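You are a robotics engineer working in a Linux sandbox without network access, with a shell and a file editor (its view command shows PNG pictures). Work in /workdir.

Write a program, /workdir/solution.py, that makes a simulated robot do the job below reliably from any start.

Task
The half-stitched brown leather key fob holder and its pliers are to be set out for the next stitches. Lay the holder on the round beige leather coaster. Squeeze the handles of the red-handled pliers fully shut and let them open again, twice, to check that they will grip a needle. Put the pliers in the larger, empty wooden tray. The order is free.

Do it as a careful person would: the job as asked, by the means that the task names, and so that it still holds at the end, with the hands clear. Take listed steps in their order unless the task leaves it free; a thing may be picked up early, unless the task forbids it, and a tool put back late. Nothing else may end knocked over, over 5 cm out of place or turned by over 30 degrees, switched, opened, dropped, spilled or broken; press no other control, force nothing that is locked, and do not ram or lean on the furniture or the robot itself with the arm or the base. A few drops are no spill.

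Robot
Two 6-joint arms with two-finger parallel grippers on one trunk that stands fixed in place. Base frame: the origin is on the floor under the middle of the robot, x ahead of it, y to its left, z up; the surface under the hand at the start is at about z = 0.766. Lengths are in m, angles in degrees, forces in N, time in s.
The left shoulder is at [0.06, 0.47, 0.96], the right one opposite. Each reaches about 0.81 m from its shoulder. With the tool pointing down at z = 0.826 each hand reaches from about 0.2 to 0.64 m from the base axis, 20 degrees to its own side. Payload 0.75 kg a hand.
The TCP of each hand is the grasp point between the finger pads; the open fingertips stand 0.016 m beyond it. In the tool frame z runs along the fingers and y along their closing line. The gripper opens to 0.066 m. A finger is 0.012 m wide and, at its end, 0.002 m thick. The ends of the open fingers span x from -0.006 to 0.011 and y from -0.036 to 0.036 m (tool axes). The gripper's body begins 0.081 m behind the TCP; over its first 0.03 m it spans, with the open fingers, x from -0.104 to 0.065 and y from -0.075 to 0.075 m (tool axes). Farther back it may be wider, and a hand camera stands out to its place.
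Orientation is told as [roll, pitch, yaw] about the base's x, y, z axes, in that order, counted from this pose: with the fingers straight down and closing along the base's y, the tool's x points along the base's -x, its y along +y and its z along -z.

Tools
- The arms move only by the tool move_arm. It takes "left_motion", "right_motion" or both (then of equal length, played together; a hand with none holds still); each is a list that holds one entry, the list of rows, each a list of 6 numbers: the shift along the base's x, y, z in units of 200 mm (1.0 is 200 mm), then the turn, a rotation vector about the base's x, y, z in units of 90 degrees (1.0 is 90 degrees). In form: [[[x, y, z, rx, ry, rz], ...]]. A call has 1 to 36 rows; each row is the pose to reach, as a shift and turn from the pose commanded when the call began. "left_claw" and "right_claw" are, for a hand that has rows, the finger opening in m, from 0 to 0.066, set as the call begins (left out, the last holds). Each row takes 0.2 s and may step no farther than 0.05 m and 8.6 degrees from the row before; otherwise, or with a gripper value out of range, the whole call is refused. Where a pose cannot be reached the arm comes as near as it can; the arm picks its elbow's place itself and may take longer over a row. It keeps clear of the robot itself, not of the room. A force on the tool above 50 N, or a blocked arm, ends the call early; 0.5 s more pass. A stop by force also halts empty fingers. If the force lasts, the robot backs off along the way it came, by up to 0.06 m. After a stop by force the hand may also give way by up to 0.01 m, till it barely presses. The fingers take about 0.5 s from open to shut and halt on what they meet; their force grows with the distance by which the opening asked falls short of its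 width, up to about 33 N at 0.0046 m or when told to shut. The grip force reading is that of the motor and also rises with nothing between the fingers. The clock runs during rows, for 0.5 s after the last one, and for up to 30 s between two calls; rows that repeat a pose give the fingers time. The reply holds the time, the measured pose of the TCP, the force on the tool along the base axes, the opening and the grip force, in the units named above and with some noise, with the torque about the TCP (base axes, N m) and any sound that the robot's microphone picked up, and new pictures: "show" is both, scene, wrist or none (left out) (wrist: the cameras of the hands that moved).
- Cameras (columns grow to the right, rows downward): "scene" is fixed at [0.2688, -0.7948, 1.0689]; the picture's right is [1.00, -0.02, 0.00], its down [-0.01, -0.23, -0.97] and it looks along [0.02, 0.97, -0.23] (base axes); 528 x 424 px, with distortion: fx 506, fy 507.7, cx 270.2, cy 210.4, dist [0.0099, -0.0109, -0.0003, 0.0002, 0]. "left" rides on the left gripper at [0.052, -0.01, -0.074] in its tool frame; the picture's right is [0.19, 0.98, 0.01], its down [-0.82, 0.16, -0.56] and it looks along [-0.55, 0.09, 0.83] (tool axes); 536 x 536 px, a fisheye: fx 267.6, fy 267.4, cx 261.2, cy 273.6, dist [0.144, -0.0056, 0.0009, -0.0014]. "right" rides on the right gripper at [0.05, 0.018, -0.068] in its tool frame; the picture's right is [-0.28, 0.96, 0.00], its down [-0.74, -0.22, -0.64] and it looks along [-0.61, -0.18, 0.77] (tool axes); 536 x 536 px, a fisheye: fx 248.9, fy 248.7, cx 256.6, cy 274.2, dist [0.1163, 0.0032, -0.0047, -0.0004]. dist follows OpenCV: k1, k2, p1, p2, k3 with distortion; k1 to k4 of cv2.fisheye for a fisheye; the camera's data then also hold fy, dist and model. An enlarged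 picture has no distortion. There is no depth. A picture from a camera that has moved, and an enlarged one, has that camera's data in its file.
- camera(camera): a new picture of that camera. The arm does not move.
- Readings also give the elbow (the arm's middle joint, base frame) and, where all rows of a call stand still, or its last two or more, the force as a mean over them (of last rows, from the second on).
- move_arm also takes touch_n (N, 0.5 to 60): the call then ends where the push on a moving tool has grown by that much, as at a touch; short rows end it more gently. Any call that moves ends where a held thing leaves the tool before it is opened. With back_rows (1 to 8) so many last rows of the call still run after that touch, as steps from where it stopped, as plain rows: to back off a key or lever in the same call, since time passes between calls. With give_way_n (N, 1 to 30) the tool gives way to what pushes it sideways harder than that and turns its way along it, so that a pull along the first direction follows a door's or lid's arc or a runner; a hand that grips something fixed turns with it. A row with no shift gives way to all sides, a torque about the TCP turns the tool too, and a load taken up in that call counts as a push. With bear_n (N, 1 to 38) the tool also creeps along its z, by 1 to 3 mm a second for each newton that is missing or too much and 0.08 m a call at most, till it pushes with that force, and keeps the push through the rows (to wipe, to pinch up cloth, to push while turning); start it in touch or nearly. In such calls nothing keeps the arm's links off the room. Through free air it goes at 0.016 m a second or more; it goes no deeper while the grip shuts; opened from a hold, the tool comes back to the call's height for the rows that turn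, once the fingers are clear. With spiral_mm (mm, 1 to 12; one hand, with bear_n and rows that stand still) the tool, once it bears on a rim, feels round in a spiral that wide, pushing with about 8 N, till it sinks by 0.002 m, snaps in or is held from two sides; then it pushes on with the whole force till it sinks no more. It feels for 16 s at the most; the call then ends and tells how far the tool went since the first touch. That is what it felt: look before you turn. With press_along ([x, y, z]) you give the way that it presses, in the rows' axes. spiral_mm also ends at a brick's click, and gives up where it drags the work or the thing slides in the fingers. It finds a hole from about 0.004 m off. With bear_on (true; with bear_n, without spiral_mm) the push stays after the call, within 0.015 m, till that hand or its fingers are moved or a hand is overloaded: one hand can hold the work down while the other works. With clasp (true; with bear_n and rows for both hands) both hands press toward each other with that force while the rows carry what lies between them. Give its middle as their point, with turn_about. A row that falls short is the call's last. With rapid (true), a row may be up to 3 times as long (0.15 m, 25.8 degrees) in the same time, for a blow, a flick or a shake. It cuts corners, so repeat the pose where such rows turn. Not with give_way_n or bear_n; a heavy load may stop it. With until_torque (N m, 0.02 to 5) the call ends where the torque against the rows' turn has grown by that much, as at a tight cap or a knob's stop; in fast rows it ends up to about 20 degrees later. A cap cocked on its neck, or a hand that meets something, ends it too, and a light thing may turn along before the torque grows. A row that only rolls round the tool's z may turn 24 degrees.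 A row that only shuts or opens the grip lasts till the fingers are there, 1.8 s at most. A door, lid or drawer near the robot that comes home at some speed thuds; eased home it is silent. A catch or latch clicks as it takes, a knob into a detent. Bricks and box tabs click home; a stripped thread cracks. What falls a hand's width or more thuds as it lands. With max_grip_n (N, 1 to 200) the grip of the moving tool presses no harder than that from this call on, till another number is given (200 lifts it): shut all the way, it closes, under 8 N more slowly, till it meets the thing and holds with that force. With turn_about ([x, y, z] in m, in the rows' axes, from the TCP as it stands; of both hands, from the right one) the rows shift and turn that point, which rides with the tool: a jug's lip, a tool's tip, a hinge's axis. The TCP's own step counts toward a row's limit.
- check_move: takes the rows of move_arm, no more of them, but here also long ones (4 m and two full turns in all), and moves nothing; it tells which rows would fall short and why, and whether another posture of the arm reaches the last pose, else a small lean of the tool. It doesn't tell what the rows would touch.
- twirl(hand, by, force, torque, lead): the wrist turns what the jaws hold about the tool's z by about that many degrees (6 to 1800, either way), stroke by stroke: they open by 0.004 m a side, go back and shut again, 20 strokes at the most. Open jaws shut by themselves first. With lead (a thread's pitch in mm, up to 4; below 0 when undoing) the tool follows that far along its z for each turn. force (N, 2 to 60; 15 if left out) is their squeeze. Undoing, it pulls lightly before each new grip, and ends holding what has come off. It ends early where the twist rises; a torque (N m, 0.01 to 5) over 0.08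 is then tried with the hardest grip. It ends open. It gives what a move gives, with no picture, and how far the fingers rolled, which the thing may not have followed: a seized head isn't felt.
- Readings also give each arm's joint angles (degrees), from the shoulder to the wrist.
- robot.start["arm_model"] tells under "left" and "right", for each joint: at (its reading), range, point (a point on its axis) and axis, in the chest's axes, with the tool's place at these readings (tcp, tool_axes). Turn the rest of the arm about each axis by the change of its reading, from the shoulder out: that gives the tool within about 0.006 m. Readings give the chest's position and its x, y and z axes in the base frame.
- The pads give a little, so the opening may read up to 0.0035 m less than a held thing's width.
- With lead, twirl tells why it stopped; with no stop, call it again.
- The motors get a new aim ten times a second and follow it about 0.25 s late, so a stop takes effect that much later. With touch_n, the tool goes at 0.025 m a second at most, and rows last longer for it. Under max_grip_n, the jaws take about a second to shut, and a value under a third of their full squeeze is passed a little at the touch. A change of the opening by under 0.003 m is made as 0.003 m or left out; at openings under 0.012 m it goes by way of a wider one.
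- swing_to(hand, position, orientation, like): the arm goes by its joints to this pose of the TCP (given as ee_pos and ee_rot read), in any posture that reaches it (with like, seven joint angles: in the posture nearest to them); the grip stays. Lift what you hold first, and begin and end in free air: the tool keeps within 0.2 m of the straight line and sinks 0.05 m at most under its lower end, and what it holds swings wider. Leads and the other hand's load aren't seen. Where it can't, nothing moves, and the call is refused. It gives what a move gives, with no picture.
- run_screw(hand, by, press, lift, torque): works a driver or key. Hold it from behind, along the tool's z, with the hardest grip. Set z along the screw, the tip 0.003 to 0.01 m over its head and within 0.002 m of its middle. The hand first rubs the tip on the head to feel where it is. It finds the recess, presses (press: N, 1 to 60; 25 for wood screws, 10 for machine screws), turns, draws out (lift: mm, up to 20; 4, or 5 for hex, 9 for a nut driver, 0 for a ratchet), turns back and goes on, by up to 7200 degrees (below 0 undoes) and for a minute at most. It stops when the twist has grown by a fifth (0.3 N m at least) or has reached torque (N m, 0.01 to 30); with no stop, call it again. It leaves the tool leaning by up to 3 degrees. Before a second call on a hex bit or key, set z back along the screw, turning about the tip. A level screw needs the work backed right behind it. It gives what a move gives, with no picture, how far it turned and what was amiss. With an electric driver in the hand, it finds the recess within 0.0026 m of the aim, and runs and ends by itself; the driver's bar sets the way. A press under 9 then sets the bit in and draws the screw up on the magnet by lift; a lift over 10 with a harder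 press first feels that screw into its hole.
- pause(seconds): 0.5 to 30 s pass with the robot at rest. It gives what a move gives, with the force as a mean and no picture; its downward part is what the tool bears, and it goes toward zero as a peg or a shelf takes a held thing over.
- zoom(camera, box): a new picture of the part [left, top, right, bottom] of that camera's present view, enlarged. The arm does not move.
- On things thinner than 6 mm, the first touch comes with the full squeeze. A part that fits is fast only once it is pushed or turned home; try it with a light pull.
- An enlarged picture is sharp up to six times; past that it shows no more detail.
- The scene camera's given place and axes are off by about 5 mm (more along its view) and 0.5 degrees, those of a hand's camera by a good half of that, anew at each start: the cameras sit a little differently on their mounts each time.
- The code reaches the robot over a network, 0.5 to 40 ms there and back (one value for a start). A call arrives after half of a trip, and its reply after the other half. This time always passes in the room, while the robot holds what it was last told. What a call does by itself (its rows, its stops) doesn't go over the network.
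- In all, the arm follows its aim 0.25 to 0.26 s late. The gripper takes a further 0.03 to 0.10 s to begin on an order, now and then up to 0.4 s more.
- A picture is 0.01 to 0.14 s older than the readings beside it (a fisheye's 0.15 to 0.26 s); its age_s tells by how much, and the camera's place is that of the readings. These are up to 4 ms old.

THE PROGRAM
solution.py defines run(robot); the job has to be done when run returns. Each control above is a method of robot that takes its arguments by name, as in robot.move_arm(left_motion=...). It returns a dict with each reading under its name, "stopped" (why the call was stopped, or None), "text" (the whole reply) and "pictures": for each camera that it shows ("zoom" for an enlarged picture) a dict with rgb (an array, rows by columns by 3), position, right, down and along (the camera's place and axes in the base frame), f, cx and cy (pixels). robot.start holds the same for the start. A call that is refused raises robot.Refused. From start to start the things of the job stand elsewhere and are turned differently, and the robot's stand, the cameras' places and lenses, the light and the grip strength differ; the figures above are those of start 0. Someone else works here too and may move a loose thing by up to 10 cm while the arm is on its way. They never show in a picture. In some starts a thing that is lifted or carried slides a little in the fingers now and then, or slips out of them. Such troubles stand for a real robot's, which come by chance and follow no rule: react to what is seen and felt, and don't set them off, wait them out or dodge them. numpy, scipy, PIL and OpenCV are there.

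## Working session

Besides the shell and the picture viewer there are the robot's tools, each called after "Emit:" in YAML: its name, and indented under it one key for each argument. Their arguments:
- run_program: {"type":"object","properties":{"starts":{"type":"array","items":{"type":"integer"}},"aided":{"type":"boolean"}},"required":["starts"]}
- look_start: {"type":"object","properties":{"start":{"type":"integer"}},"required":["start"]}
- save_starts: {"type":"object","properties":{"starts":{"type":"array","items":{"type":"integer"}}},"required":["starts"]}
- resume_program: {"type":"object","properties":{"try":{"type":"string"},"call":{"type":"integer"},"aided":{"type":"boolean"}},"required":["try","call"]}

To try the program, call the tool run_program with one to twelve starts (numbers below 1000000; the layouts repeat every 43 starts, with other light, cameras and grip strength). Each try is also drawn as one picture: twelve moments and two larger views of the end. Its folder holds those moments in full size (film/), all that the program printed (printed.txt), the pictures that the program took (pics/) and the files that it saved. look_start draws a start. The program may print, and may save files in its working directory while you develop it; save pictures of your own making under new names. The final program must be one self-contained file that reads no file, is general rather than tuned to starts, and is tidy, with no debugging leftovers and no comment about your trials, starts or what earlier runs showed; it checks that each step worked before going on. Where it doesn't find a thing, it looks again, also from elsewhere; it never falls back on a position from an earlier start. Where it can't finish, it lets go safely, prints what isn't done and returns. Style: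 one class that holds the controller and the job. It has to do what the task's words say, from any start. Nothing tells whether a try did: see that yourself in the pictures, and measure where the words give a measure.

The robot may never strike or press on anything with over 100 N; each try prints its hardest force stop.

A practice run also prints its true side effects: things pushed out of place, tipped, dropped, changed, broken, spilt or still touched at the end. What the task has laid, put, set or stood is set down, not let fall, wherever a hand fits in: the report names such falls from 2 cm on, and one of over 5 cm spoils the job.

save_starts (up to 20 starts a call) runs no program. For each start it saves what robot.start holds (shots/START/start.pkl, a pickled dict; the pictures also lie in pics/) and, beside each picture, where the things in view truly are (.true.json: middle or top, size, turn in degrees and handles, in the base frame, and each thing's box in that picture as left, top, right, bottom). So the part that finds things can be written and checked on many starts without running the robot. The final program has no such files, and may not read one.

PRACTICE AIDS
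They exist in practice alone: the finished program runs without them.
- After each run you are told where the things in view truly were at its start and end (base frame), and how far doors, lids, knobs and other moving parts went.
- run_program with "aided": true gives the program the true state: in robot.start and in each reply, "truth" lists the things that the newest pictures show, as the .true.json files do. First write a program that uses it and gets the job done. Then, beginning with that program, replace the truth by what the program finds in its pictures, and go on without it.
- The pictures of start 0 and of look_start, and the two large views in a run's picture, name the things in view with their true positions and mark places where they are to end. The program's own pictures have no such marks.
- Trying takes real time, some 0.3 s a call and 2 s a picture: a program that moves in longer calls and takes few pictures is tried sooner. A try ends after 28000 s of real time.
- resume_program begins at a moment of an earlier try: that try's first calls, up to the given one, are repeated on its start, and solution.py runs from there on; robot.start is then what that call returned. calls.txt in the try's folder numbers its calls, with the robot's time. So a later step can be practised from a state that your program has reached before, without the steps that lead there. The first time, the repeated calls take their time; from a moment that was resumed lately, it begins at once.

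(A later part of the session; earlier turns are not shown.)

Emit:
run_program:
  starts: [4317,4318,4319,4320,4321,4322,4323,4324,4325,4326]

```text
start 4317: the program ran to its end; ended at 233 s after 110 calls; force stops 0; side effects: none; picture: runs/037_start4317/film.png
truly, at the start (base frame, m): leather key fob holder middle [0.548, -0.057, 0.77], turned -146.0 degrees; leather coaster blank middle [0.302, 0.119, 0.761], turned -173.0 degrees; pliers handle middle [0.334, -0.073, 0.764], turned to 11.0 degrees (shut 11.0, open 0.0); needle-nose pliers middle [0.311, -0.065, 0.763], turned -130.0 degrees; finished work tray middle [0.346, -0.407, 0.77], turned -161.0 degrees; spare harness needle middle [0.424, 0.039, 0.759], turned -64.0 degrees; spare harness needle middle [0.437, 0.078, 0.759], turned -54.0 degrees; thread burner button middle [0.474, -0.277, 0.776], slid to -0.0 (shut 0.0, open 0.002); thread burner middle [0.47, -0.265, 0.767], turned -72.0 degrees; clamp screw middle [0.51, 0.228, 0.84], turned to 0.0 degrees (shut 0.0, open 720.0); spare harness needle middle [0.483, -0.007, 0.759], turned -131.0 degrees; opened needle packet middle [0.501, 0.155, 0.76], its own corners [[0.465, 0.184, 0.759], [0.476, 0.116, 0.759], [0.537, 0.126, 0.759], [0.527, 0.193, 0.759]], 100% lying open; broken needle point middle [0.518, 0.051, 0.759], turned -82.0 degrees; thread spool middle [0.593, -0.388, 0.781], turned -53.0 degrees; bone folder middle [0.54, 0.082, 0.762], turned -23.0 degrees; clamp jaw middle [0.509, 0.302, 0.841], slid to 0.0 (shut 0.0, open 0.008)
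truly, at the end (base frame, m): leather key fob holder middle [0.3, 0.119, 0.774], turned -116.0 degrees; leather coaster blank middle [0.302, 0.12, 0.761], turned -173.0 degrees; pliers handle middle [0.352, -0.419, 0.769], turned to 11.0 degrees (shut 11.0, open 0.0); needle-nose pliers middle [0.336, -0.4, 0.769], turned -159.0 degrees; finished work tray middle [0.344, -0.398, 0.77], turned -160.0 degrees; lid middle [0.363, -0.611, 0.884], turned 104.0 degrees; edge gum bottle middle [0.363, -0.611, 0.824], turned 104.0 degrees; clamp jaw middle [0.509, 0.302, 0.841], slid to 0.0 (shut 0.0, open 0.008); leather offcut middle [0.478, 0.38, 0.76], turned 81.0 degrees; clamp screw middle [0.51, 0.228, 0.84], turned to 0.0 degrees (shut 0.0, open 720.0); thread burner middle [0.47, -0.265, 0.767], turned -72.0 degrees; pen pot middle [0.265, -0.699, 0.806], turned -24.0 degrees; punching pad middle [0.562, 0.563, 0.792], turned -91.0 degrees; car key fob middle [0.301, 0.122, 0.771], turned -116.0 degrees; leather offcut middle [0.58, 0.407, 0.76], turned -19.0 degrees; granite slab middle [0.562, 0.563, 0.774], turned -88.0 degrees
truly, parts that move: pliers handle turns from 11 (shut) to 0 (open) degrees: 11 at the start, -0 to 11 on the way, 11 at the end; thread burner button slides from 0 (shut) to 2 (open) mm: -0 at the start, -0 to -0 on the way, -0 at the end; clamp screw turns from 0 (shut) to 720 (open) degrees: 0 at the start, 0 to 0 on the way, 0 at the end; clamp jaw slides from 0 (shut) to 8 (open) mm: 0 at the start, 0 to 0 on the way, 0 at the end; car key fob lock button slides from 0 (shut) to 1 (open) mm: -0 at the start, -0 to -0 on the way, -0 at the end; car key fob unlock button slides from 0 (shut) to 1 (open) mm: -0 at the start, -0 to -0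 on the way, -0 at the end

start 4318: the program ran to its end; ended at 231 s after 111 calls; force stops 0; side effects: none; picture: runs/037_start4318/film.png
truly, at the start (base frame, m): leather key fob holder middle [0.566, -0.058, 0.8], turned -148.0 degrees; leather coaster blank middle [0.343, 0.128, 0.791], turned -173.0 degrees; pliers handle middle [0.355, -0.075, 0.794], turned to 11.0 degrees (shut 11.0, open 0.0); needle-nose pliers middle [0.341, -0.053, 0.793], turned -167.0 degrees; finished work tray middle [0.297, -0.253, 0.801], turned 99.0 degrees; broken needle point middle [0.441, 0.084, 0.789], turned -90.0 degrees; thread burner middle [0.467, -0.323, 0.797], turned -38.0 degrees; spare harness needle middle [0.467, 0.016, 0.789], turned -44.0 degrees; waxed thread middle [0.502, -0.16, 0.79]; thread burner button middle [0.477, -0.331, 0.806], slid to -0.0 (shut 0.0, open 0.002); spare harness needle middle [0.514, 0.042, 0.789], turned -145.0 degrees; spare harness needle middle [0.517, 0.035, 0.789], turned -143.0 degrees; clamp screw middle [0.537, 0.237, 0.872], turned to 0.0 degrees (shut 0.0, open 720.0); harness needle middle [0.556, -0.172, 0.789], turned 142.0 degrees; opened needle packet middle [0.526, 0.162, 0.79], its own corners [[0.49, 0.193, 0.789], [0.498, 0.123, 0.789], [0.562, 0.13, 0.789], [0.554, 0.2, 0.789]], 100% lying open; bone folder middle [0.563, 0.085, 0.792], turned -25.0 degrees
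truly, at the end (base frame, m): leather key fob holder middle [0.343, 0.127, 0.804], turned -106.0 degrees; leather coaster blank middle [0.344, 0.129, 0.791], turned -173.0 degrees; pliers handle middle [0.312, -0.247, 0.799], turned to 11.0 degrees (shut 11.0, open 0.0); needle-nose pliers middle [0.29, -0.26, 0.799], turned -78.0 degrees; finished work tray middle [0.298, -0.253, 0.801], turned 99.0 degrees; lid middle [0.276, -0.631, 0.909], turned 109.0 degrees; black dye bottle middle [0.276, -0.631, 0.851], turned 109.0 degrees; thread burner middle [0.467, -0.323, 0.797], turned -38.0 degrees; thread burner button middle [0.477, -0.331, 0.806], slid to -0.0 (shut 0.0, open 0.002); clamp jaw middle [0.539, 0.313, 0.873], slid to 0.0 (shut 0.0, open 0.008); thread spool middle [0.562, -0.412, 0.81], turned -64.0 degrees; clamp screw middle [0.537, 0.237, 0.872], turned to 0.0 degrees (shut 0.0, open 720.0); car key fob middle [0.343, 0.13, 0.801], turned -107.0 degrees; leather offcut middle [0.579, 0.401, 0.79], turned 3.0 degrees; car key fob unlock button middle [0.332, 0.114, 0.808], slid to -0.0 (shut 0.0, open 0.001); leather wallet back middle [0.533, -0.59, 0.792], turned -87.0 degrees
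truly, parts that move: pliers handle turns from 11 (shut) to 0 (open) degrees: 11 at the start, -0 to 11 on the way, 11 at the end; thread burner button slides from 0 (shut) to 2 (open) mm: -0 at the start, -0 to -0 on the way, -0 at the end; clamp screw turns from 0 (shut) to 720 (open) degrees: 0 at the start, 0 to 0 on the way, 0 at the end; clamp jaw slides from 0 (shut) to 8 (open) mm: 0 at the start, 0 to 0 on the way, 0 at the end; car key fob lock button slides from 0 (shut) to 1 (open) mm: -0 at the start, -0 to -0 on the way, -0 at the end; car key fob unlock button slides from 0 (shut) to 1 (open) mm: -0 at the start, -0 to -0 on the way, -0 at the end

start 4319: the program ran to its end; ended at 300 s after 148 calls; force stops 0; side effects: none; picture: runs/037_start4319/film.png
truly, at the start (base frame, m): leather key fob holder middle [0.615, 0.074, 0.783], turned -142.0 degrees; leather coaster blank middle [0.347, 0.217, 0.774], turned -65.0 degrees; pliers handle middle [0.404, 0.12, 0.777], turned to 11.0 degrees (shut 11.0, open 0.0); needle-nose pliers middle [0.411, 0.096, 0.776], turned -4.0 degrees; finished work tray middle [0.411, -0.188, 0.784], turned 95.0 degrees; clamp screw middle [0.554, 0.361, 0.854], turned to 0.0 degrees (shut 0.0, open 720.0); clamp jaw middle [0.547, 0.436, 0.856], slid to 0.0 (shut 0.0, open 0.008); thread burner button middle [0.564, -0.152, 0.789], slid to -0.0 (shut 0.0, open 0.002); thread burner middle [0.57, -0.141, 0.78], turned -118.0 degrees; opened needle packet middle [0.551, 0.286, 0.773], its own corners [[0.512, 0.312, 0.772], [0.528, 0.244, 0.772], [0.59, 0.259, 0.772], [0.574, 0.327, 0.772]], 100% lying open; waxed thread middle [0.569, 0.003, 0.772]; bone folder middle [0.596,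 0.215, 0.775], turned -19.0 degrees; lid middle [0.599, -0.339, 0.881], turned -10.0 degrees; thread tail middle [0.621, 0.035, 0.773]; saddle tan dye bottle middle [0.599, -0.339, 0.828], turned -10.0 degrees; thread spool middle [0.639, -0.263, 0.795], turned -111.0 degrees
truly, at the end (base frame, m): leather key fob holder middle [0.345, 0.218, 0.787], turned 111.0 degrees; leather coaster blank middle [0.348, 0.216, 0.774], turned -65.0 degrees; pliers handle middle [0.399, -0.193, 0.783], turned to 11.0 degrees (shut 11.0, open 0.0); needle-nose pliers middle [0.422, -0.185, 0.782], turned 90.0 degrees; finished work tray middle [0.411, -0.188, 0.784], turned 95.0 degrees; lid middle [0.518, -0.45, 0.881], turned 5.0 degrees; car key fob unlock button middle [0.346, 0.234, 0.791], slid to -0.0 (shut 0.0, open 0.001); car key fob lock button middle [0.334, 0.23, 0.791], slid to -0.0 (shut 0.0, open 0.001); car key fob middle [0.347, 0.215, 0.785], turned 111.0 degrees; dark brown dye bottle middle [0.518, -0.45, 0.828], turned 5.0 degrees; clamp jaw middle [0.547, 0.436, 0.856], slid to 0.0 (shut 0.0, open 0.008); clamp screw middle [0.554, 0.361, 0.854], turned to 0.0 degrees (shut 0.0, open 720.0); lid middle [0.599, -0.339, 0.881], turned -10.0 degrees; saddle tan dye bottle middle [0.599, -0.339, 0.828], turned -10.0 degrees; opened needle packet middle [0.551, 0.286, 0.773], its own corners [[0.512, 0.312, 0.772], [0.528, 0.244, 0.772], [0.59, 0.259, 0.772], [0.574, 0.327, 0.772]], 100% lying open; leather offcut middle [0.59, 0.507, 0.773], turned -8.0 degrees
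truly, parts that move: pliers handle turns from 11 (shut) to 0 (open) degrees: 11 at the start, -0 to 11 on the way, 11 at the end; clamp screw turns from 0 (shut) to 720 (open) degrees: 0 at the start, 0 to 0 on the way, 0 at the end; clamp jaw slides from 0 (shut) to 8 (open) mm: 0 at the start, 0 to 0 on the way, 0 at the end; thread burner button slides from 0 (shut) to 2 (open) mm: -0 at the start, -0 to -0 on the way, -0 at the end; car key fob unlock button slides from 0 (shut) to 1 (open) mm: -0 at the start, -0 to -0 on the way, -0 at the end; car key fob lock button slides from 0 (shut) to 1 (open) mm: -0 at the start, -0 to -0 on the way, -0 at the end

start 4320: the program ran to its end; ended at 244 s after 123 calls; force stops 0; side effects: none; picture: runs/037_start4320/film.png
truly, at the start (base frame, m): leather key fob holder middle [0.598, 0.15, 0.768], turned -142.0 degrees; leather coaster blank middle [0.419, 0.365, 0.759], turned 42.0 degrees; pliers handle middle [0.322, 0.057, 0.762], turned to 11.0 degrees (shut 11.0, open 0.0); needle-nose pliers middle [0.342, 0.043, 0.761], turned 36.0 degrees; finished work tray middle [0.388, -0.107, 0.768], turned 109.0 degrees; broken needle point middle [0.469, 0.284, 0.758], turned -60.0 degrees; spare harness needle middle [0.465, 0.228, 0.758], turned -129.0 degrees; clamp screw middle [0.538, 0.433, 0.838], turned to 0.0 degrees (shut 0.0, open 720.0); spare harness needle middle [0.509, 0.197, 0.758], turned -102.0 degrees; spare harness needle middle [0.534, 0.233, 0.758], turned -70.0 degrees; opened needle packet middle [0.535, 0.359, 0.758], its own corners [[0.497, 0.385, 0.757], [0.512, 0.318, 0.757], [0.573, 0.332, 0.757], [0.558, 0.399, 0.757]], 100% lying open; thread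 burner button middle [0.539, -0.143, 0.774], slid to -0.0 (shut 0.0, open 0.002); bone folder middle [0.58, 0.289, 0.76], turned -19.0 degrees; thread burner middle [0.545, -0.132, 0.765], turned -118.0 degrees; clamp jaw middle [0.532, 0.507, 0.839], slid to 0.0 (shut 0.0, open 0.008); waxed thread middle [0.56, 0.068, 0.759]
truly, at the end (base frame, m): leather key fob holder middle [0.42, 0.365, 0.772], turned -161.0 degrees; leather coaster blank middle [0.421, 0.363, 0.759], turned 40.0 degrees; pliers handle middle [0.393, -0.106, 0.767], turned to 11.0 degrees (shut 11.0, open 0.0); needle-nose pliers middle [0.416, -0.095, 0.767], turned 95.0 degrees; finished work tray middle [0.39, -0.106, 0.768], turned 110.0 degrees; car key fob unlock button middle [0.404, 0.366, 0.776], slid to -0.0 (shut 0.0, open 0.001); car key fob lock button middle [0.408, 0.354, 0.776], slid to -0.0 (shut 0.0, open 0.001); car key fob middle [0.423, 0.366, 0.769], turned -161.0 degrees; pen pot middle [0.392, 0.567, 0.808], turned 77.0 degrees; thread tail middle [0.438, 0.319, 0.76]; clamp screw middle [0.538, 0.433, 0.838], turned to 0.0 degrees (shut 0.0, open 720.0); clamp jaw middle [0.532, 0.507, 0.839], slid to 0.0 (shut 0.0, open 0.008); broken needle point middle [0.469, 0.284, 0.758], turned -60.0 degrees; opened needle packet middle [0.535, 0.359, 0.758], its own corners [[0.497, 0.385, 0.757], [0.512, 0.318, 0.757], [0.573, 0.332, 0.757], [0.558, 0.399, 0.757]], 100% lying open; spare harness needle middle [0.465, 0.228, 0.758], turned -129.0 degrees; spare harness needle middle [0.504, 0.238, 0.758], turned -157.0 degrees
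truly, parts that move: pliers handle turns from 11 (shut) to 0 (open) degrees: 11 at the start, -0 to 11 on the way, 11 at the end; clamp screw turns from 0 (shut) to 720 (open) degrees: 0 at the start, 0 to 0 on the way, 0 at the end; thread burner button slides from 0 (shut) to 2 (open) mm: -0 at the start, -0 to -0 on the way, -0 at the end; clamp jaw slides from 0 (shut) to 8 (open) mm: 0 at the start, 0 to 0 on the way, 0 at the end; car key fob unlock button slides from 0 (shut) to 1 (open) mm: -0 at the start, -0 to -0 on the way, -0 at the end; car key fob lock button slides from 0 (shut) to 1 (open) mm: -0 at the start, -0 to -0 on the way, -0 at the end

start 4321: the program ran to its end; ended at 264 s after 127 calls; force stops 0; side effects: none; picture: runs/037_start4321/film.png
truly, at the start (base frame, m): leather key fob holder middle [0.539, 0.053, 0.753], turned -141.0 degrees; leather coaster blank middle [0.259, 0.203, 0.743], turned -151.0 degrees; pliers handle middle [0.324, -0.046, 0.746], turned to 11.0 degrees (shut 11.0, open 0.0); needle-nose pliers middle [0.348, -0.049, 0.746], turned 65.0 degrees; finished work tray middle [0.354, -0.307, 0.753], turned 22.0 degrees; spare harness needle middle [0.4, 0.125, 0.742], turned -108.0 degrees; spare harness needle middle [0.417, 0.144, 0.742], turned -52.0 degrees; broken needle point middle [0.429, 0.203, 0.742], turned -63.0 degrees; car key fob unlock button middle [0.523, 0.048, 0.756], slid to -0.0 (shut 0.0, open 0.001); bone folder middle [0.519, 0.189, 0.744], turned -18.0 degrees; clamp screw middle [0.477, 0.33, 0.821], turned to 0.0 degrees (shut 0.0, open 720.0); car key fob middle [0.541, 0.054, 0.75], turned -141.0 degrees; opened needle packet middle [0.475, 0.257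, 0.742], its own corners [[0.437, 0.283, 0.742], [0.453, 0.217, 0.742], [0.513, 0.232, 0.742], [0.497, 0.297, 0.742]], 100% lying open; waxed thread middle [0.503, -0.019, 0.743]; thread tail middle [0.544, 0.016, 0.742]; glue spatula middle [0.591, 0.24, 0.744], turned -29.0 degrees
truly, at the end (base frame, m): leather key fob holder middle [0.259, 0.2, 0.756], turned -81.0 degrees; leather coaster blank middle [0.259, 0.203, 0.743], turned -151.0 degrees; pliers handle middle [0.343, -0.295, 0.752], turned to 11.0 degrees (shut 11.0, open 0.0); needle-nose pliers middle [0.361, -0.311, 0.751], turned 30.0 degrees; finished work tray middle [0.352, -0.297, 0.753], turned 21.0 degrees; clamp jaw middle [0.47, 0.403, 0.823], slid to 0.0 (shut 0.0, open 0.008); lid middle [0.47, -0.496, 0.849], turned 84.0 degrees; clamp screw middle [0.477, 0.33, 0.821], turned to 0.0 degrees (shut 0.0, open 720.0); saddle tan dye bottle middle [0.47, -0.496, 0.797], turned 84.0 degrees; leather offcut middle [0.47, 0.503, 0.743], turned 36.0 degrees; opened needle packet middle [0.475, 0.257, 0.742], its own corners [[0.437, 0.283, 0.742], [0.453, 0.217, 0.742], [0.513, 0.232, 0.742], [0.497, 0.297, 0.742]], 100% lying open; leather wallet back middle [0.571, -0.459, 0.745], turned -80.0 degrees; spare harness needle middle [0.417, 0.144, 0.742], turned -52.0 degrees; punching pad middle [0.5, 0.665, 0.772], turned -86.0 degrees; spare harness needle middle [0.4, 0.125, 0.742], turned -108.0 degrees; granite slab middle [0.5, 0.665, 0.755], turned -83.0 degrees
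truly, parts that move: pliers handle turns from 11 (shut) to 0 (open) degrees: 11 at the start, -0 to 11 on the way, 11 at the end; car key fob unlock button slides from 0 (shut) to 1 (open) mm: -0 at the start, -0 to -0 on the way, -0 at the end; clamp screw turns from 0 (shut) to 720 (open) degrees: 0 at the start, 0 to 0 on the way, 0 at the end; thread burner button slides from 0 (shut) to 2 (open) mm: -0 at the start, -0 to -0 on the way, -0 at the end; clamp jaw slides from 0 (shut) to 8 (open) mm: 0 at the start, 0 to 0 on the way, 0 at the end; car key fob lock button slides from 0 (shut) to 1 (open) mm: -0 at the start, -0 to -0 on the way, -0 at the end

start 4322: the program ran to its end; ended at 294 s after 146 calls; force stops 0; side effects: none; picture: runs/037_start4322/film.png
truly, at the start (base frame, m): leather key fob holder middle [0.655, 0.121, 0.857], turned -140.0 degrees; leather coaster blank middle [0.333, 0.268, 0.846], turned -70.0 degrees; pliers handle middle [0.38, 0.112, 0.85], turned to 11.0 degrees (shut 11.0, open 0.0); needle-nose pliers middle [0.381, 0.085, 0.849], turned -18.0 degrees; finished work tray middle [0.422, -0.298, 0.858], turned 129.0 degrees; broken needle point middle [0.518, 0.221, 0.845], turned -134.0 degrees; spare harness needle middle [0.529, 0.187, 0.845], turned -103.0 degrees; spare harness needle middle [0.536, 0.19, 0.845], turned -109.0 degrees; spare harness needle middle [0.61, 0.184, 0.845], turned -103.0 degrees; opened needle packet middle [0.579, 0.349, 0.845], its own corners [[0.536, 0.377, 0.845], [0.555, 0.304, 0.845], [0.622, 0.321, 0.845], [0.603, 0.394, 0.845]], 100% lying open; bone folder middle [0.63, 0.274, 0.848], turned -17.0 degrees; waxed thread middle [0.644, 0.0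, 0.847]; thread burner middle [0.664, -0.149, 0.853], turned -114.0 degrees
truly, at the end (base frame, m): leather key fob holder middle [0.331, 0.268, 0.861], turned 176.0 degrees; leather coaster blank middle [0.332, 0.269, 0.846], turned -70.0 degrees; pliers handle middle [0.438, -0.274, 0.856], turned to 11.0 degrees (shut 11.0, open 0.0); needle-nose pliers middle [0.434, -0.301, 0.856], turned -27.0 degrees; finished work tray middle [0.42, -0.304, 0.858], turned 130.0 degrees; lid middle [0.411, -0.542, 0.96], turned -118.0 degrees; car key fob unlock button middle [0.315, 0.276, 0.865], slid to -0.0 (shut 0.0, open 0.001); dark brown dye bottle middle [0.411, -0.542, 0.904], turned -118.0 degrees; car key fob lock button middle [0.314, 0.262, 0.865], slid to -0.0 (shut 0.0, open 0.001); car key fob middle [0.333, 0.267, 0.858], turned 176.0 degrees; thread tail middle [0.352, 0.217, 0.848]; lid middle [0.575, -0.449, 0.96], turned -72.0 degrees; clamp screw middle [0.58, 0.431, 0.934], turned to 0.0 degrees (shut 0.0, open 720.0); clamp jaw middle [0.57, 0.512, 0.935], slid to 0.0 (shut 0.0, open 0.008); saddle tan dye bottle middle [0.575, -0.449, 0.904], turned -72.0 degrees; broken needle point middle [0.518, 0.221, 0.845], turned -134.0 degrees
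truly, parts that move: pliers handle turns from 11 (shut) to 0 (open) degrees: 11 at the start, -0 to 11 on the way, 11 at the end; clamp jaw slides from 0 (shut) to 8 (open) mm: 0 at the start, 0 to 0 on the way, 0 at the end; clamp screw turns from 0 (shut) to 720 (open) degrees: 0 at the start, 0 to 0 on the way, 0 at the end; car key fob unlock button slides from 0 (shut) to 1 (open) mm: -0 at the start, -0 to -0 on the way, -0 at the end; car key fob lock button slides from 0 (shut) to 1 (open) mm: -0 at the start, -0 to -0 on the way, -0 at the end; thread burner button slides from 0 (shut) to 2 (open) mm: -0 at the start, -0 to -0 on the way, -0 at the end

start 4323: the program ran to its end; ended at 264 s after 131 calls; force stops 0; side effects: none; picture: runs/037_start4323/film.png
truly, at the start (base frame, m): leather key fob holder middle [0.55, -0.026, 0.74], turned -146.0 degrees; leather coaster blank middle [0.383, 0.098, 0.73], turned -97.0 degrees; pliers handle middle [0.401, -0.076, 0.733], turned to 11.0 degrees (shut 11.0, open 0.0); needle-nose pliers middle [0.424, -0.069, 0.733], turned 88.0 degrees; finished work tray middle [0.367, -0.371, 0.741], turned -3.0 degrees; thread burner button middle [0.49, -0.274, 0.745], slid to -0.0 (shut 0.0, open 0.002); thread burner middle [0.479, -0.268, 0.737], turned -29.0 degrees; spare harness needle middle [0.454, 0.018, 0.729], turned -70.0 degrees; spare harness needle middle [0.466, 0.037, 0.729], turned -84.0 degrees; thread spool middle [0.605, -0.345, 0.749], turned -69.0 degrees; broken needle point middle [0.503, 0.076, 0.729], turned -97.0 degrees; car key fob unlock button middle [0.534, -0.029, 0.743], slid to -0.0 (shut 0.0, open 0.001); spare harness needle middle [0.527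, 0.055, 0.729], turned -62.0 degrees; car key fob lock button middle [0.541, -0.039, 0.743], slid to -0.0 (shut 0.0, open 0.001); dye dish middle [0.643, -0.412, 0.746], turned -89.0 degrees; car key fob middle [0.552, -0.024, 0.737], turned -146.0 degrees
truly, at the end (base frame, m): leather key fob holder middle [0.377, 0.099, 0.743], turned -134.0 degrees; leather coaster blank middle [0.384, 0.101, 0.73], turned -96.0 degrees; pliers handle middle [0.367, -0.359, 0.739], turned to 11.0 degrees (shut 11.0, open 0.0); needle-nose pliers middle [0.376, -0.381, 0.739], turned 3.0 degrees; finished work tray middle [0.371, -0.367, 0.741], turned -5.0 degrees; clamp jaw middle [0.51, 0.323, 0.808], slid to 0.0 (shut 0.0, open 0.007); thread burner middle [0.479, -0.268, 0.737], turned -29.0 degrees; clamp screw middle [0.512, 0.251, 0.807], turned to 0.0 degrees (shut 0.0, open 720.0); leather offcut middle [0.519, 0.421, 0.73], turned 31.0 degrees; leather wallet back middle [0.542, -0.529, 0.732], turned -85.0 degrees; leather offcut middle [0.58, 0.425, 0.73], turned -19.0 degrees; punching pad middle [0.561, 0.577, 0.76], turned -91.0 degrees; granite slab middle [0.561, 0.577, 0.743], turned -88.0 degrees; thread spool middle [0.605, -0.345, 0.749], turned -69.0 degrees; dyeing board middle [0.586, -0.528, 0.73], turned -89.0 degrees; car key fob unlock button middle [0.363, 0.093, 0.747], slid to -0.0 (shut 0.0, open 0.001)
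truly, parts that move: pliers handle turns from 11 (shut) to 0 (open) degrees: 11 at the start, -0 to 11 on the way, 11 at the end; thread burner button slides from 0 (shut) to 2 (open) mm: -0 at the start, -0 to -0 on the way, -0 at the end; car key fob unlock button slides from 0 (shut) to 1 (open) mm: -0 at the start, -0 to -0 on the way, -0 at the end; car key fob lock button slides from 0 (shut) to 1 (open) mm: -0 at the start, -0 to -0 on the way, -0 at the end; clamp jaw slides from 0 (shut) to 7 (open) mm: 0 at the start, 0 to 0 on the way, 0 at the end; clamp screw turns from 0 (shut) to 720 (open) degrees: 0 at the start, 0 to 0 on the way, 0 at the end; bench lamp head turns from -35 (shut) to 25 (open) degrees: -0 at the start, -0 to -0 on the way, -0 at the end; burnisher spindle turns from 0 (shut) to 360 (open) degrees: 0 at the start, 0 to 0 on the way, 0 at the end

start 4324: the program ran to its end; ended at 238 s after 118 calls; force stops 0; side effects: none; picture: runs/037_start4324/film.png
truly, at the start (base frame, m): leather key fob holder middle [0.589, -0.028, 0.784], turned -150.0 degrees; leather coaster blank middle [0.385, 0.142, 0.775], turned -135.0 degrees; pliers handle middle [0.309, -0.017, 0.778], turned to 11.0 degrees (shut 11.0, open 0.0); needle-nose pliers middle [0.314, 0.008, 0.777], turned 150.0 degrees; finished work tray middle [0.326, -0.219, 0.785], turned 52.0 degrees; thread burner button middle [0.564, -0.247, 0.79], slid to -0.0 (shut 0.0, open 0.002); clamp screw middle [0.57, 0.264, 0.855], turned to 0.0 degrees (shut 0.0, open 720.0); thread burner middle [0.566, -0.234, 0.781], turned -100.0 degrees; waxed thread middle [0.541, -0.093, 0.777]; opened needle packet middle [0.556, 0.19, 0.774], its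 own corners [[0.522, 0.222, 0.773], [0.528, 0.153, 0.773], [0.591, 0.158, 0.773], [0.585, 0.227, 0.773]], 100% lying open; bone folder middle [0.591, 0.114, 0.776], turned -27.0 degrees; car key fob unlock button middle [0.573, -0.03, 0.788], slid to -0.0 (shut 0.0, open 0.001); harness needle middle [0.598, -0.118, 0.774], turned 35.0 degrees; car key fob middle [0.591, -0.026, 0.782], turned -150.0 degrees; thread spool middle [0.564, -0.391, 0.795], turned -118.0 degrees; thread tail middle [0.589, -0.066, 0.774]
truly, at the end (base frame, m): leather key fob holder middle [0.384, 0.138, 0.788], turned -112.0 degrees; leather coaster blank middle [0.385, 0.143, 0.775], turned -135.0 degrees; pliers handle middle [0.32, -0.218, 0.783], turned to 11.0 degrees (shut 11.0, open 0.0); needle-nose pliers middle [0.344, -0.223, 0.783], turned 59.0 degrees; finished work tray middle [0.333, -0.223, 0.785], turned 52.0 degrees; edge gum bottle middle [0.438, -0.594, 0.845], turned -109.0 degrees; clamp jaw middle [0.574, 0.339, 0.856], slid to 0.0 (shut 0.0, open 0.008); clamp screw middle [0.57, 0.264, 0.855], turned to 0.0 degrees (shut 0.0, open 720.0); thread spool middle [0.564, -0.391, 0.795], turned -118.0 degrees; car key fob middle [0.384, 0.141, 0.785], turned -111.0 degrees; car key fob unlock button middle [0.372, 0.127, 0.792], slid to -0.0 (shut 0.0, open 0.001); car key fob lock button middle [0.384, 0.122, 0.792], slid to -0.0 (shut 0.0, open 0.001); leather wallet back middle [0.543, -0.552, 0.776], turned -89.0 degrees; thread burner button middle [0.564, -0.247, 0.79], slid to -0.0 (shut 0.0, open 0.002); thread tail middle [0.412, 0.108, 0.776]; leather offcut middle [0.632, 0.422, 0.774], turned 53.0 degrees
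truly, parts that move: pliers handle turns from 11 (shut) to 0 (open) degrees: 11 at the start, -0 to 11 on the way, 11 at the end; thread burner button slides from 0 (shut) to 2 (open) mm: -0 at the start, -0 to -0 on the way, -0 at the end; clamp screw turns from 0 (shut) to 720 (open) degrees: 0 at the start, 0 to 0 on the way, 0 at the end; car key fob unlock button slides from 0 (shut) to 1 (open) mm: -0 at the start, -0 to -0 on the way, -0 at the end; clamp jaw slides from 0 (shut) to 8 (open) mm: 0 at the start, 0 to 0 on the way, 0 at the end; car key fob lock button slides from 0 (shut) to 1 (open) mm: -0 at the start, -0 to -0 on the way, -0 at the end

start 4325: the program ran to its end; ended at 309 s after 147 calls; force stops 0; side effects: none; picture: runs/037_start4325/film.png
truly, at the start (base frame, m): leather key fob holder middle [0.203, 0.994, 0.775], turned -63.0 degrees; leather coaster blank middle [0.06, 0.747, 0.766], turned 125.0 degrees; pliers handle middle [0.23, 0.708, 0.769], turned to 11.0 degrees (shut 11.0, open 0.0); needle-nose pliers middle [0.222, 0.731, 0.768], turned 179.0 degrees; finished work tray middle [0.438, 0.725, 0.776], turned 36.0 degrees; lid middle [-0.122, 0.797, 0.885], turned -160.0 degrees; spare harness needle middle [0.078, 0.866, 0.764], turned 33.0 degrees; clamp screw middle [-0.085, 0.987, 0.845], turned to 0.0 degrees (shut 0.0, open 720.0); saddle tan dye bottle middle [-0.122, 0.797, 0.827], turned -160.0 degrees; opened needle packet middle [-0.013, 0.971, 0.765], its own corners [[-0.046, 0.938, 0.764], [0.022, 0.941, 0.764], [0.02, 1.003, 0.764], [-0.049, 1.001, 0.764]], 100% lying open; bone folder middle [0.064, 1.001, 0.767], turned 60.0 degrees; car key fob unlock button middle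 [0.204, 0.977, 0.779], slid to -0.0 (shut 0.0, open 0.001); car key fob middle [0.202, 0.996, 0.773], turned -63.0 degrees; clamp jaw middle [-0.159, 0.994, 0.846], slid to 0.0 (shut 0.0, open 0.008); waxed thread middle [0.27, 0.921, 0.765]; glue spatula middle [0.04, 1.086, 0.767], turned 23.0 degrees
truly, at the end (base frame, m): leather key fob holder middle [0.065, 0.746, 0.779], turned -62.0 degrees; leather coaster blank middle [0.06, 0.747, 0.766], turned 126.0 degrees; pliers handle middle [0.426, 0.734, 0.774], turned to 11.0 degrees (shut 11.0, open 0.0); needle-nose pliers middle [0.448, 0.722, 0.774], turned 43.0 degrees; finished work tray middle [0.437, 0.727, 0.776], turned 36.0 degrees; car key fob lock button middle [0.077, 0.737, 0.783], slid to -0.0 (shut 0.0, open 0.001); car key fob unlock button middle [0.066, 0.73, 0.783], slid to -0.0 (shut 0.0, open 0.001); car key fob middle [0.063, 0.749, 0.776], turned -60.0 degrees; thread tail middle [0.101, 0.781, 0.767]
truly, parts that move: pliers handle turns from 11 (shut) to 0 (open) degrees: 11 at the start, -0 to 11 on the way, 11 at the end; clamp screw turns from 0 (shut) to 720 (open) degrees: 0 at the start, 0 to 0 on the way, 0 at the end; car key fob unlock button slides from 0 (shut) to 1 (open) mm: -0 at the start, -0 to -0 on the way, -0 at the end; clamp jaw slides from 0 (shut) to 8 (open) mm: 0 at the start, 0 to 0 on the way, 0 at the end; car key fob lock button slides from 0 (shut) to 1 (open) mm: -0 at the start, -0 to -0 on the way, -0 at the end; thread burner button slides from 0 (shut) to 2 (open) mm: -0 at the start, -0 to -0 on the way, -0 at the end; red key loop rivet slides from 0 (shut) to 2 (open) mm: -0 at the start, -0 to -0 on the way, -0 at the end
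Trouble: the left hand was stopped: stopped in row 10 (left hand): the held thing left the tool; the commanded pose is now the measured one

start 4326: the program ran to its end; ended at 254 s after 122 calls; force stops 0; side effects: none; picture: runs/037_start4326/film.png
truly, at the start (base frame, m): leather key fob holder middle [0.589, 0.119, 0.874], turned -147.0 degrees; leather coaster blank middle [0.273, 0.256, 0.863], turned 24.0 degrees; pliers handle middle [0.321, 0.103, 0.867], turned to 11.0 degrees (shut 11.0, open 0.0); needle-nose pliers middle [0.305, 0.126, 0.866], turned -165.0 degrees; finished work tray middle [0.335, -0.267, 0.875], turned 87.0 degrees; spare harness needle middle [0.46, 0.21, 0.862], turned -48.0 degrees; spare harness needle middle [0.471, 0.244, 0.862], turned -75.0 degrees; thread burner middle [0.514, -0.183, 0.87], turned -78.0 degrees; thread burner button middle [0.517, -0.197, 0.88], slid to -0.0 (shut 0.0, open 0.002); broken needle point middle [0.482, 0.269, 0.862], turned -123.0 degrees; waxed thread middle [0.514, 0.039, 0.863]; spare harness needle middle [0.532, 0.186, 0.862], turned -114.0 degrees; car key fob lock button middle [0.579, 0.104, 0.878], slid to -0.0 (shut 0.0, open 0.001); car key fob middle [0.591, 0.121, 0.871], turned -147.0 degrees; bone folder middle [0.582, 0.276, 0.865], turned -24.0 degrees; opened needle packet middle [0.539, 0.359, 0.862], its own corners [[0.499, 0.392, 0.861], [0.509, 0.316, 0.861], [0.579, 0.326, 0.861], [0.569, 0.402, 0.861]], 100% lying open
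truly, at the end (base frame, m): leather key fob holder middle [0.272, 0.255, 0.878], turned 174.0 degrees; leather coaster blank middle [0.274, 0.257, 0.863], turned 24.0 degrees; pliers handle middle [0.351, -0.263, 0.873], turned to 11.0 degrees (shut 11.0, open 0.0); needle-nose pliers middle [0.325, -0.273, 0.873], turned -89.0 degrees; finished work tray middle [0.335, -0.267, 0.875], turned 87.0 degrees; lid middle [0.419, -0.534, 0.981], turned -73.0 degrees; black dye bottle middle [0.419, -0.534, 0.923], turned -73.0 degrees; car key fob unlock button middle [0.256, 0.264, 0.882], slid to -0.0 (shut 0.0, open 0.001); car key fob lock button middle [0.254, 0.25, 0.882], slid to -0.0 (shut 0.0, open 0.001); car key fob middle [0.275, 0.255, 0.875], turned 174.0 degrees; clamp screw middle [0.55, 0.441, 0.952], turned to 0.0 degrees (shut 0.0, open 720.0); clamp jaw middle [0.549, 0.525, 0.954], slid to 0.0 (shut 0.0, open 0.009); broken needle point middle [0.482, 0.269, 0.862], turned -123.0 degrees; spare harness needle middle [0.471, 0.244, 0.862], turned -75.0 degrees; opened needle packet middle [0.539, 0.359, 0.862], its own corners [[0.499, 0.392, 0.861], [0.509, 0.316, 0.861], [0.579, 0.326, 0.861], [0.569, 0.402, 0.861]], 100% lying open; leather wallet back middle [0.569, -0.465, 0.865], turned -86.0 degrees
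truly, parts that move: pliers handle turns from 11 (shut) to 0 (open) degrees: 11 at the start, -0 to 11 on the way, 11 at the end; thread burner button slides from 0 (shut) to 2 (open) mm: -0 at the start, -0 to -0 on the way, -0 at the end; car key fob lock button slides from 0 (shut) to 1 (open) mm: -0 at the start, -0 to -0 on the way, -0 at the end; clamp jaw slides from 0 (shut) to 9 (open) mm: 0 at the start, 0 to 0 on the way, 0 at the end; car key fob unlock button slides from 0 (shut) to 1 (open) mm: -0 at the start, -0 to -0 on the way, -0 at the end; clamp screw turns from 0 (shut) to 720 (open) degrees: 0 at the start, 0 to 0 on the way, 0 at the end
```

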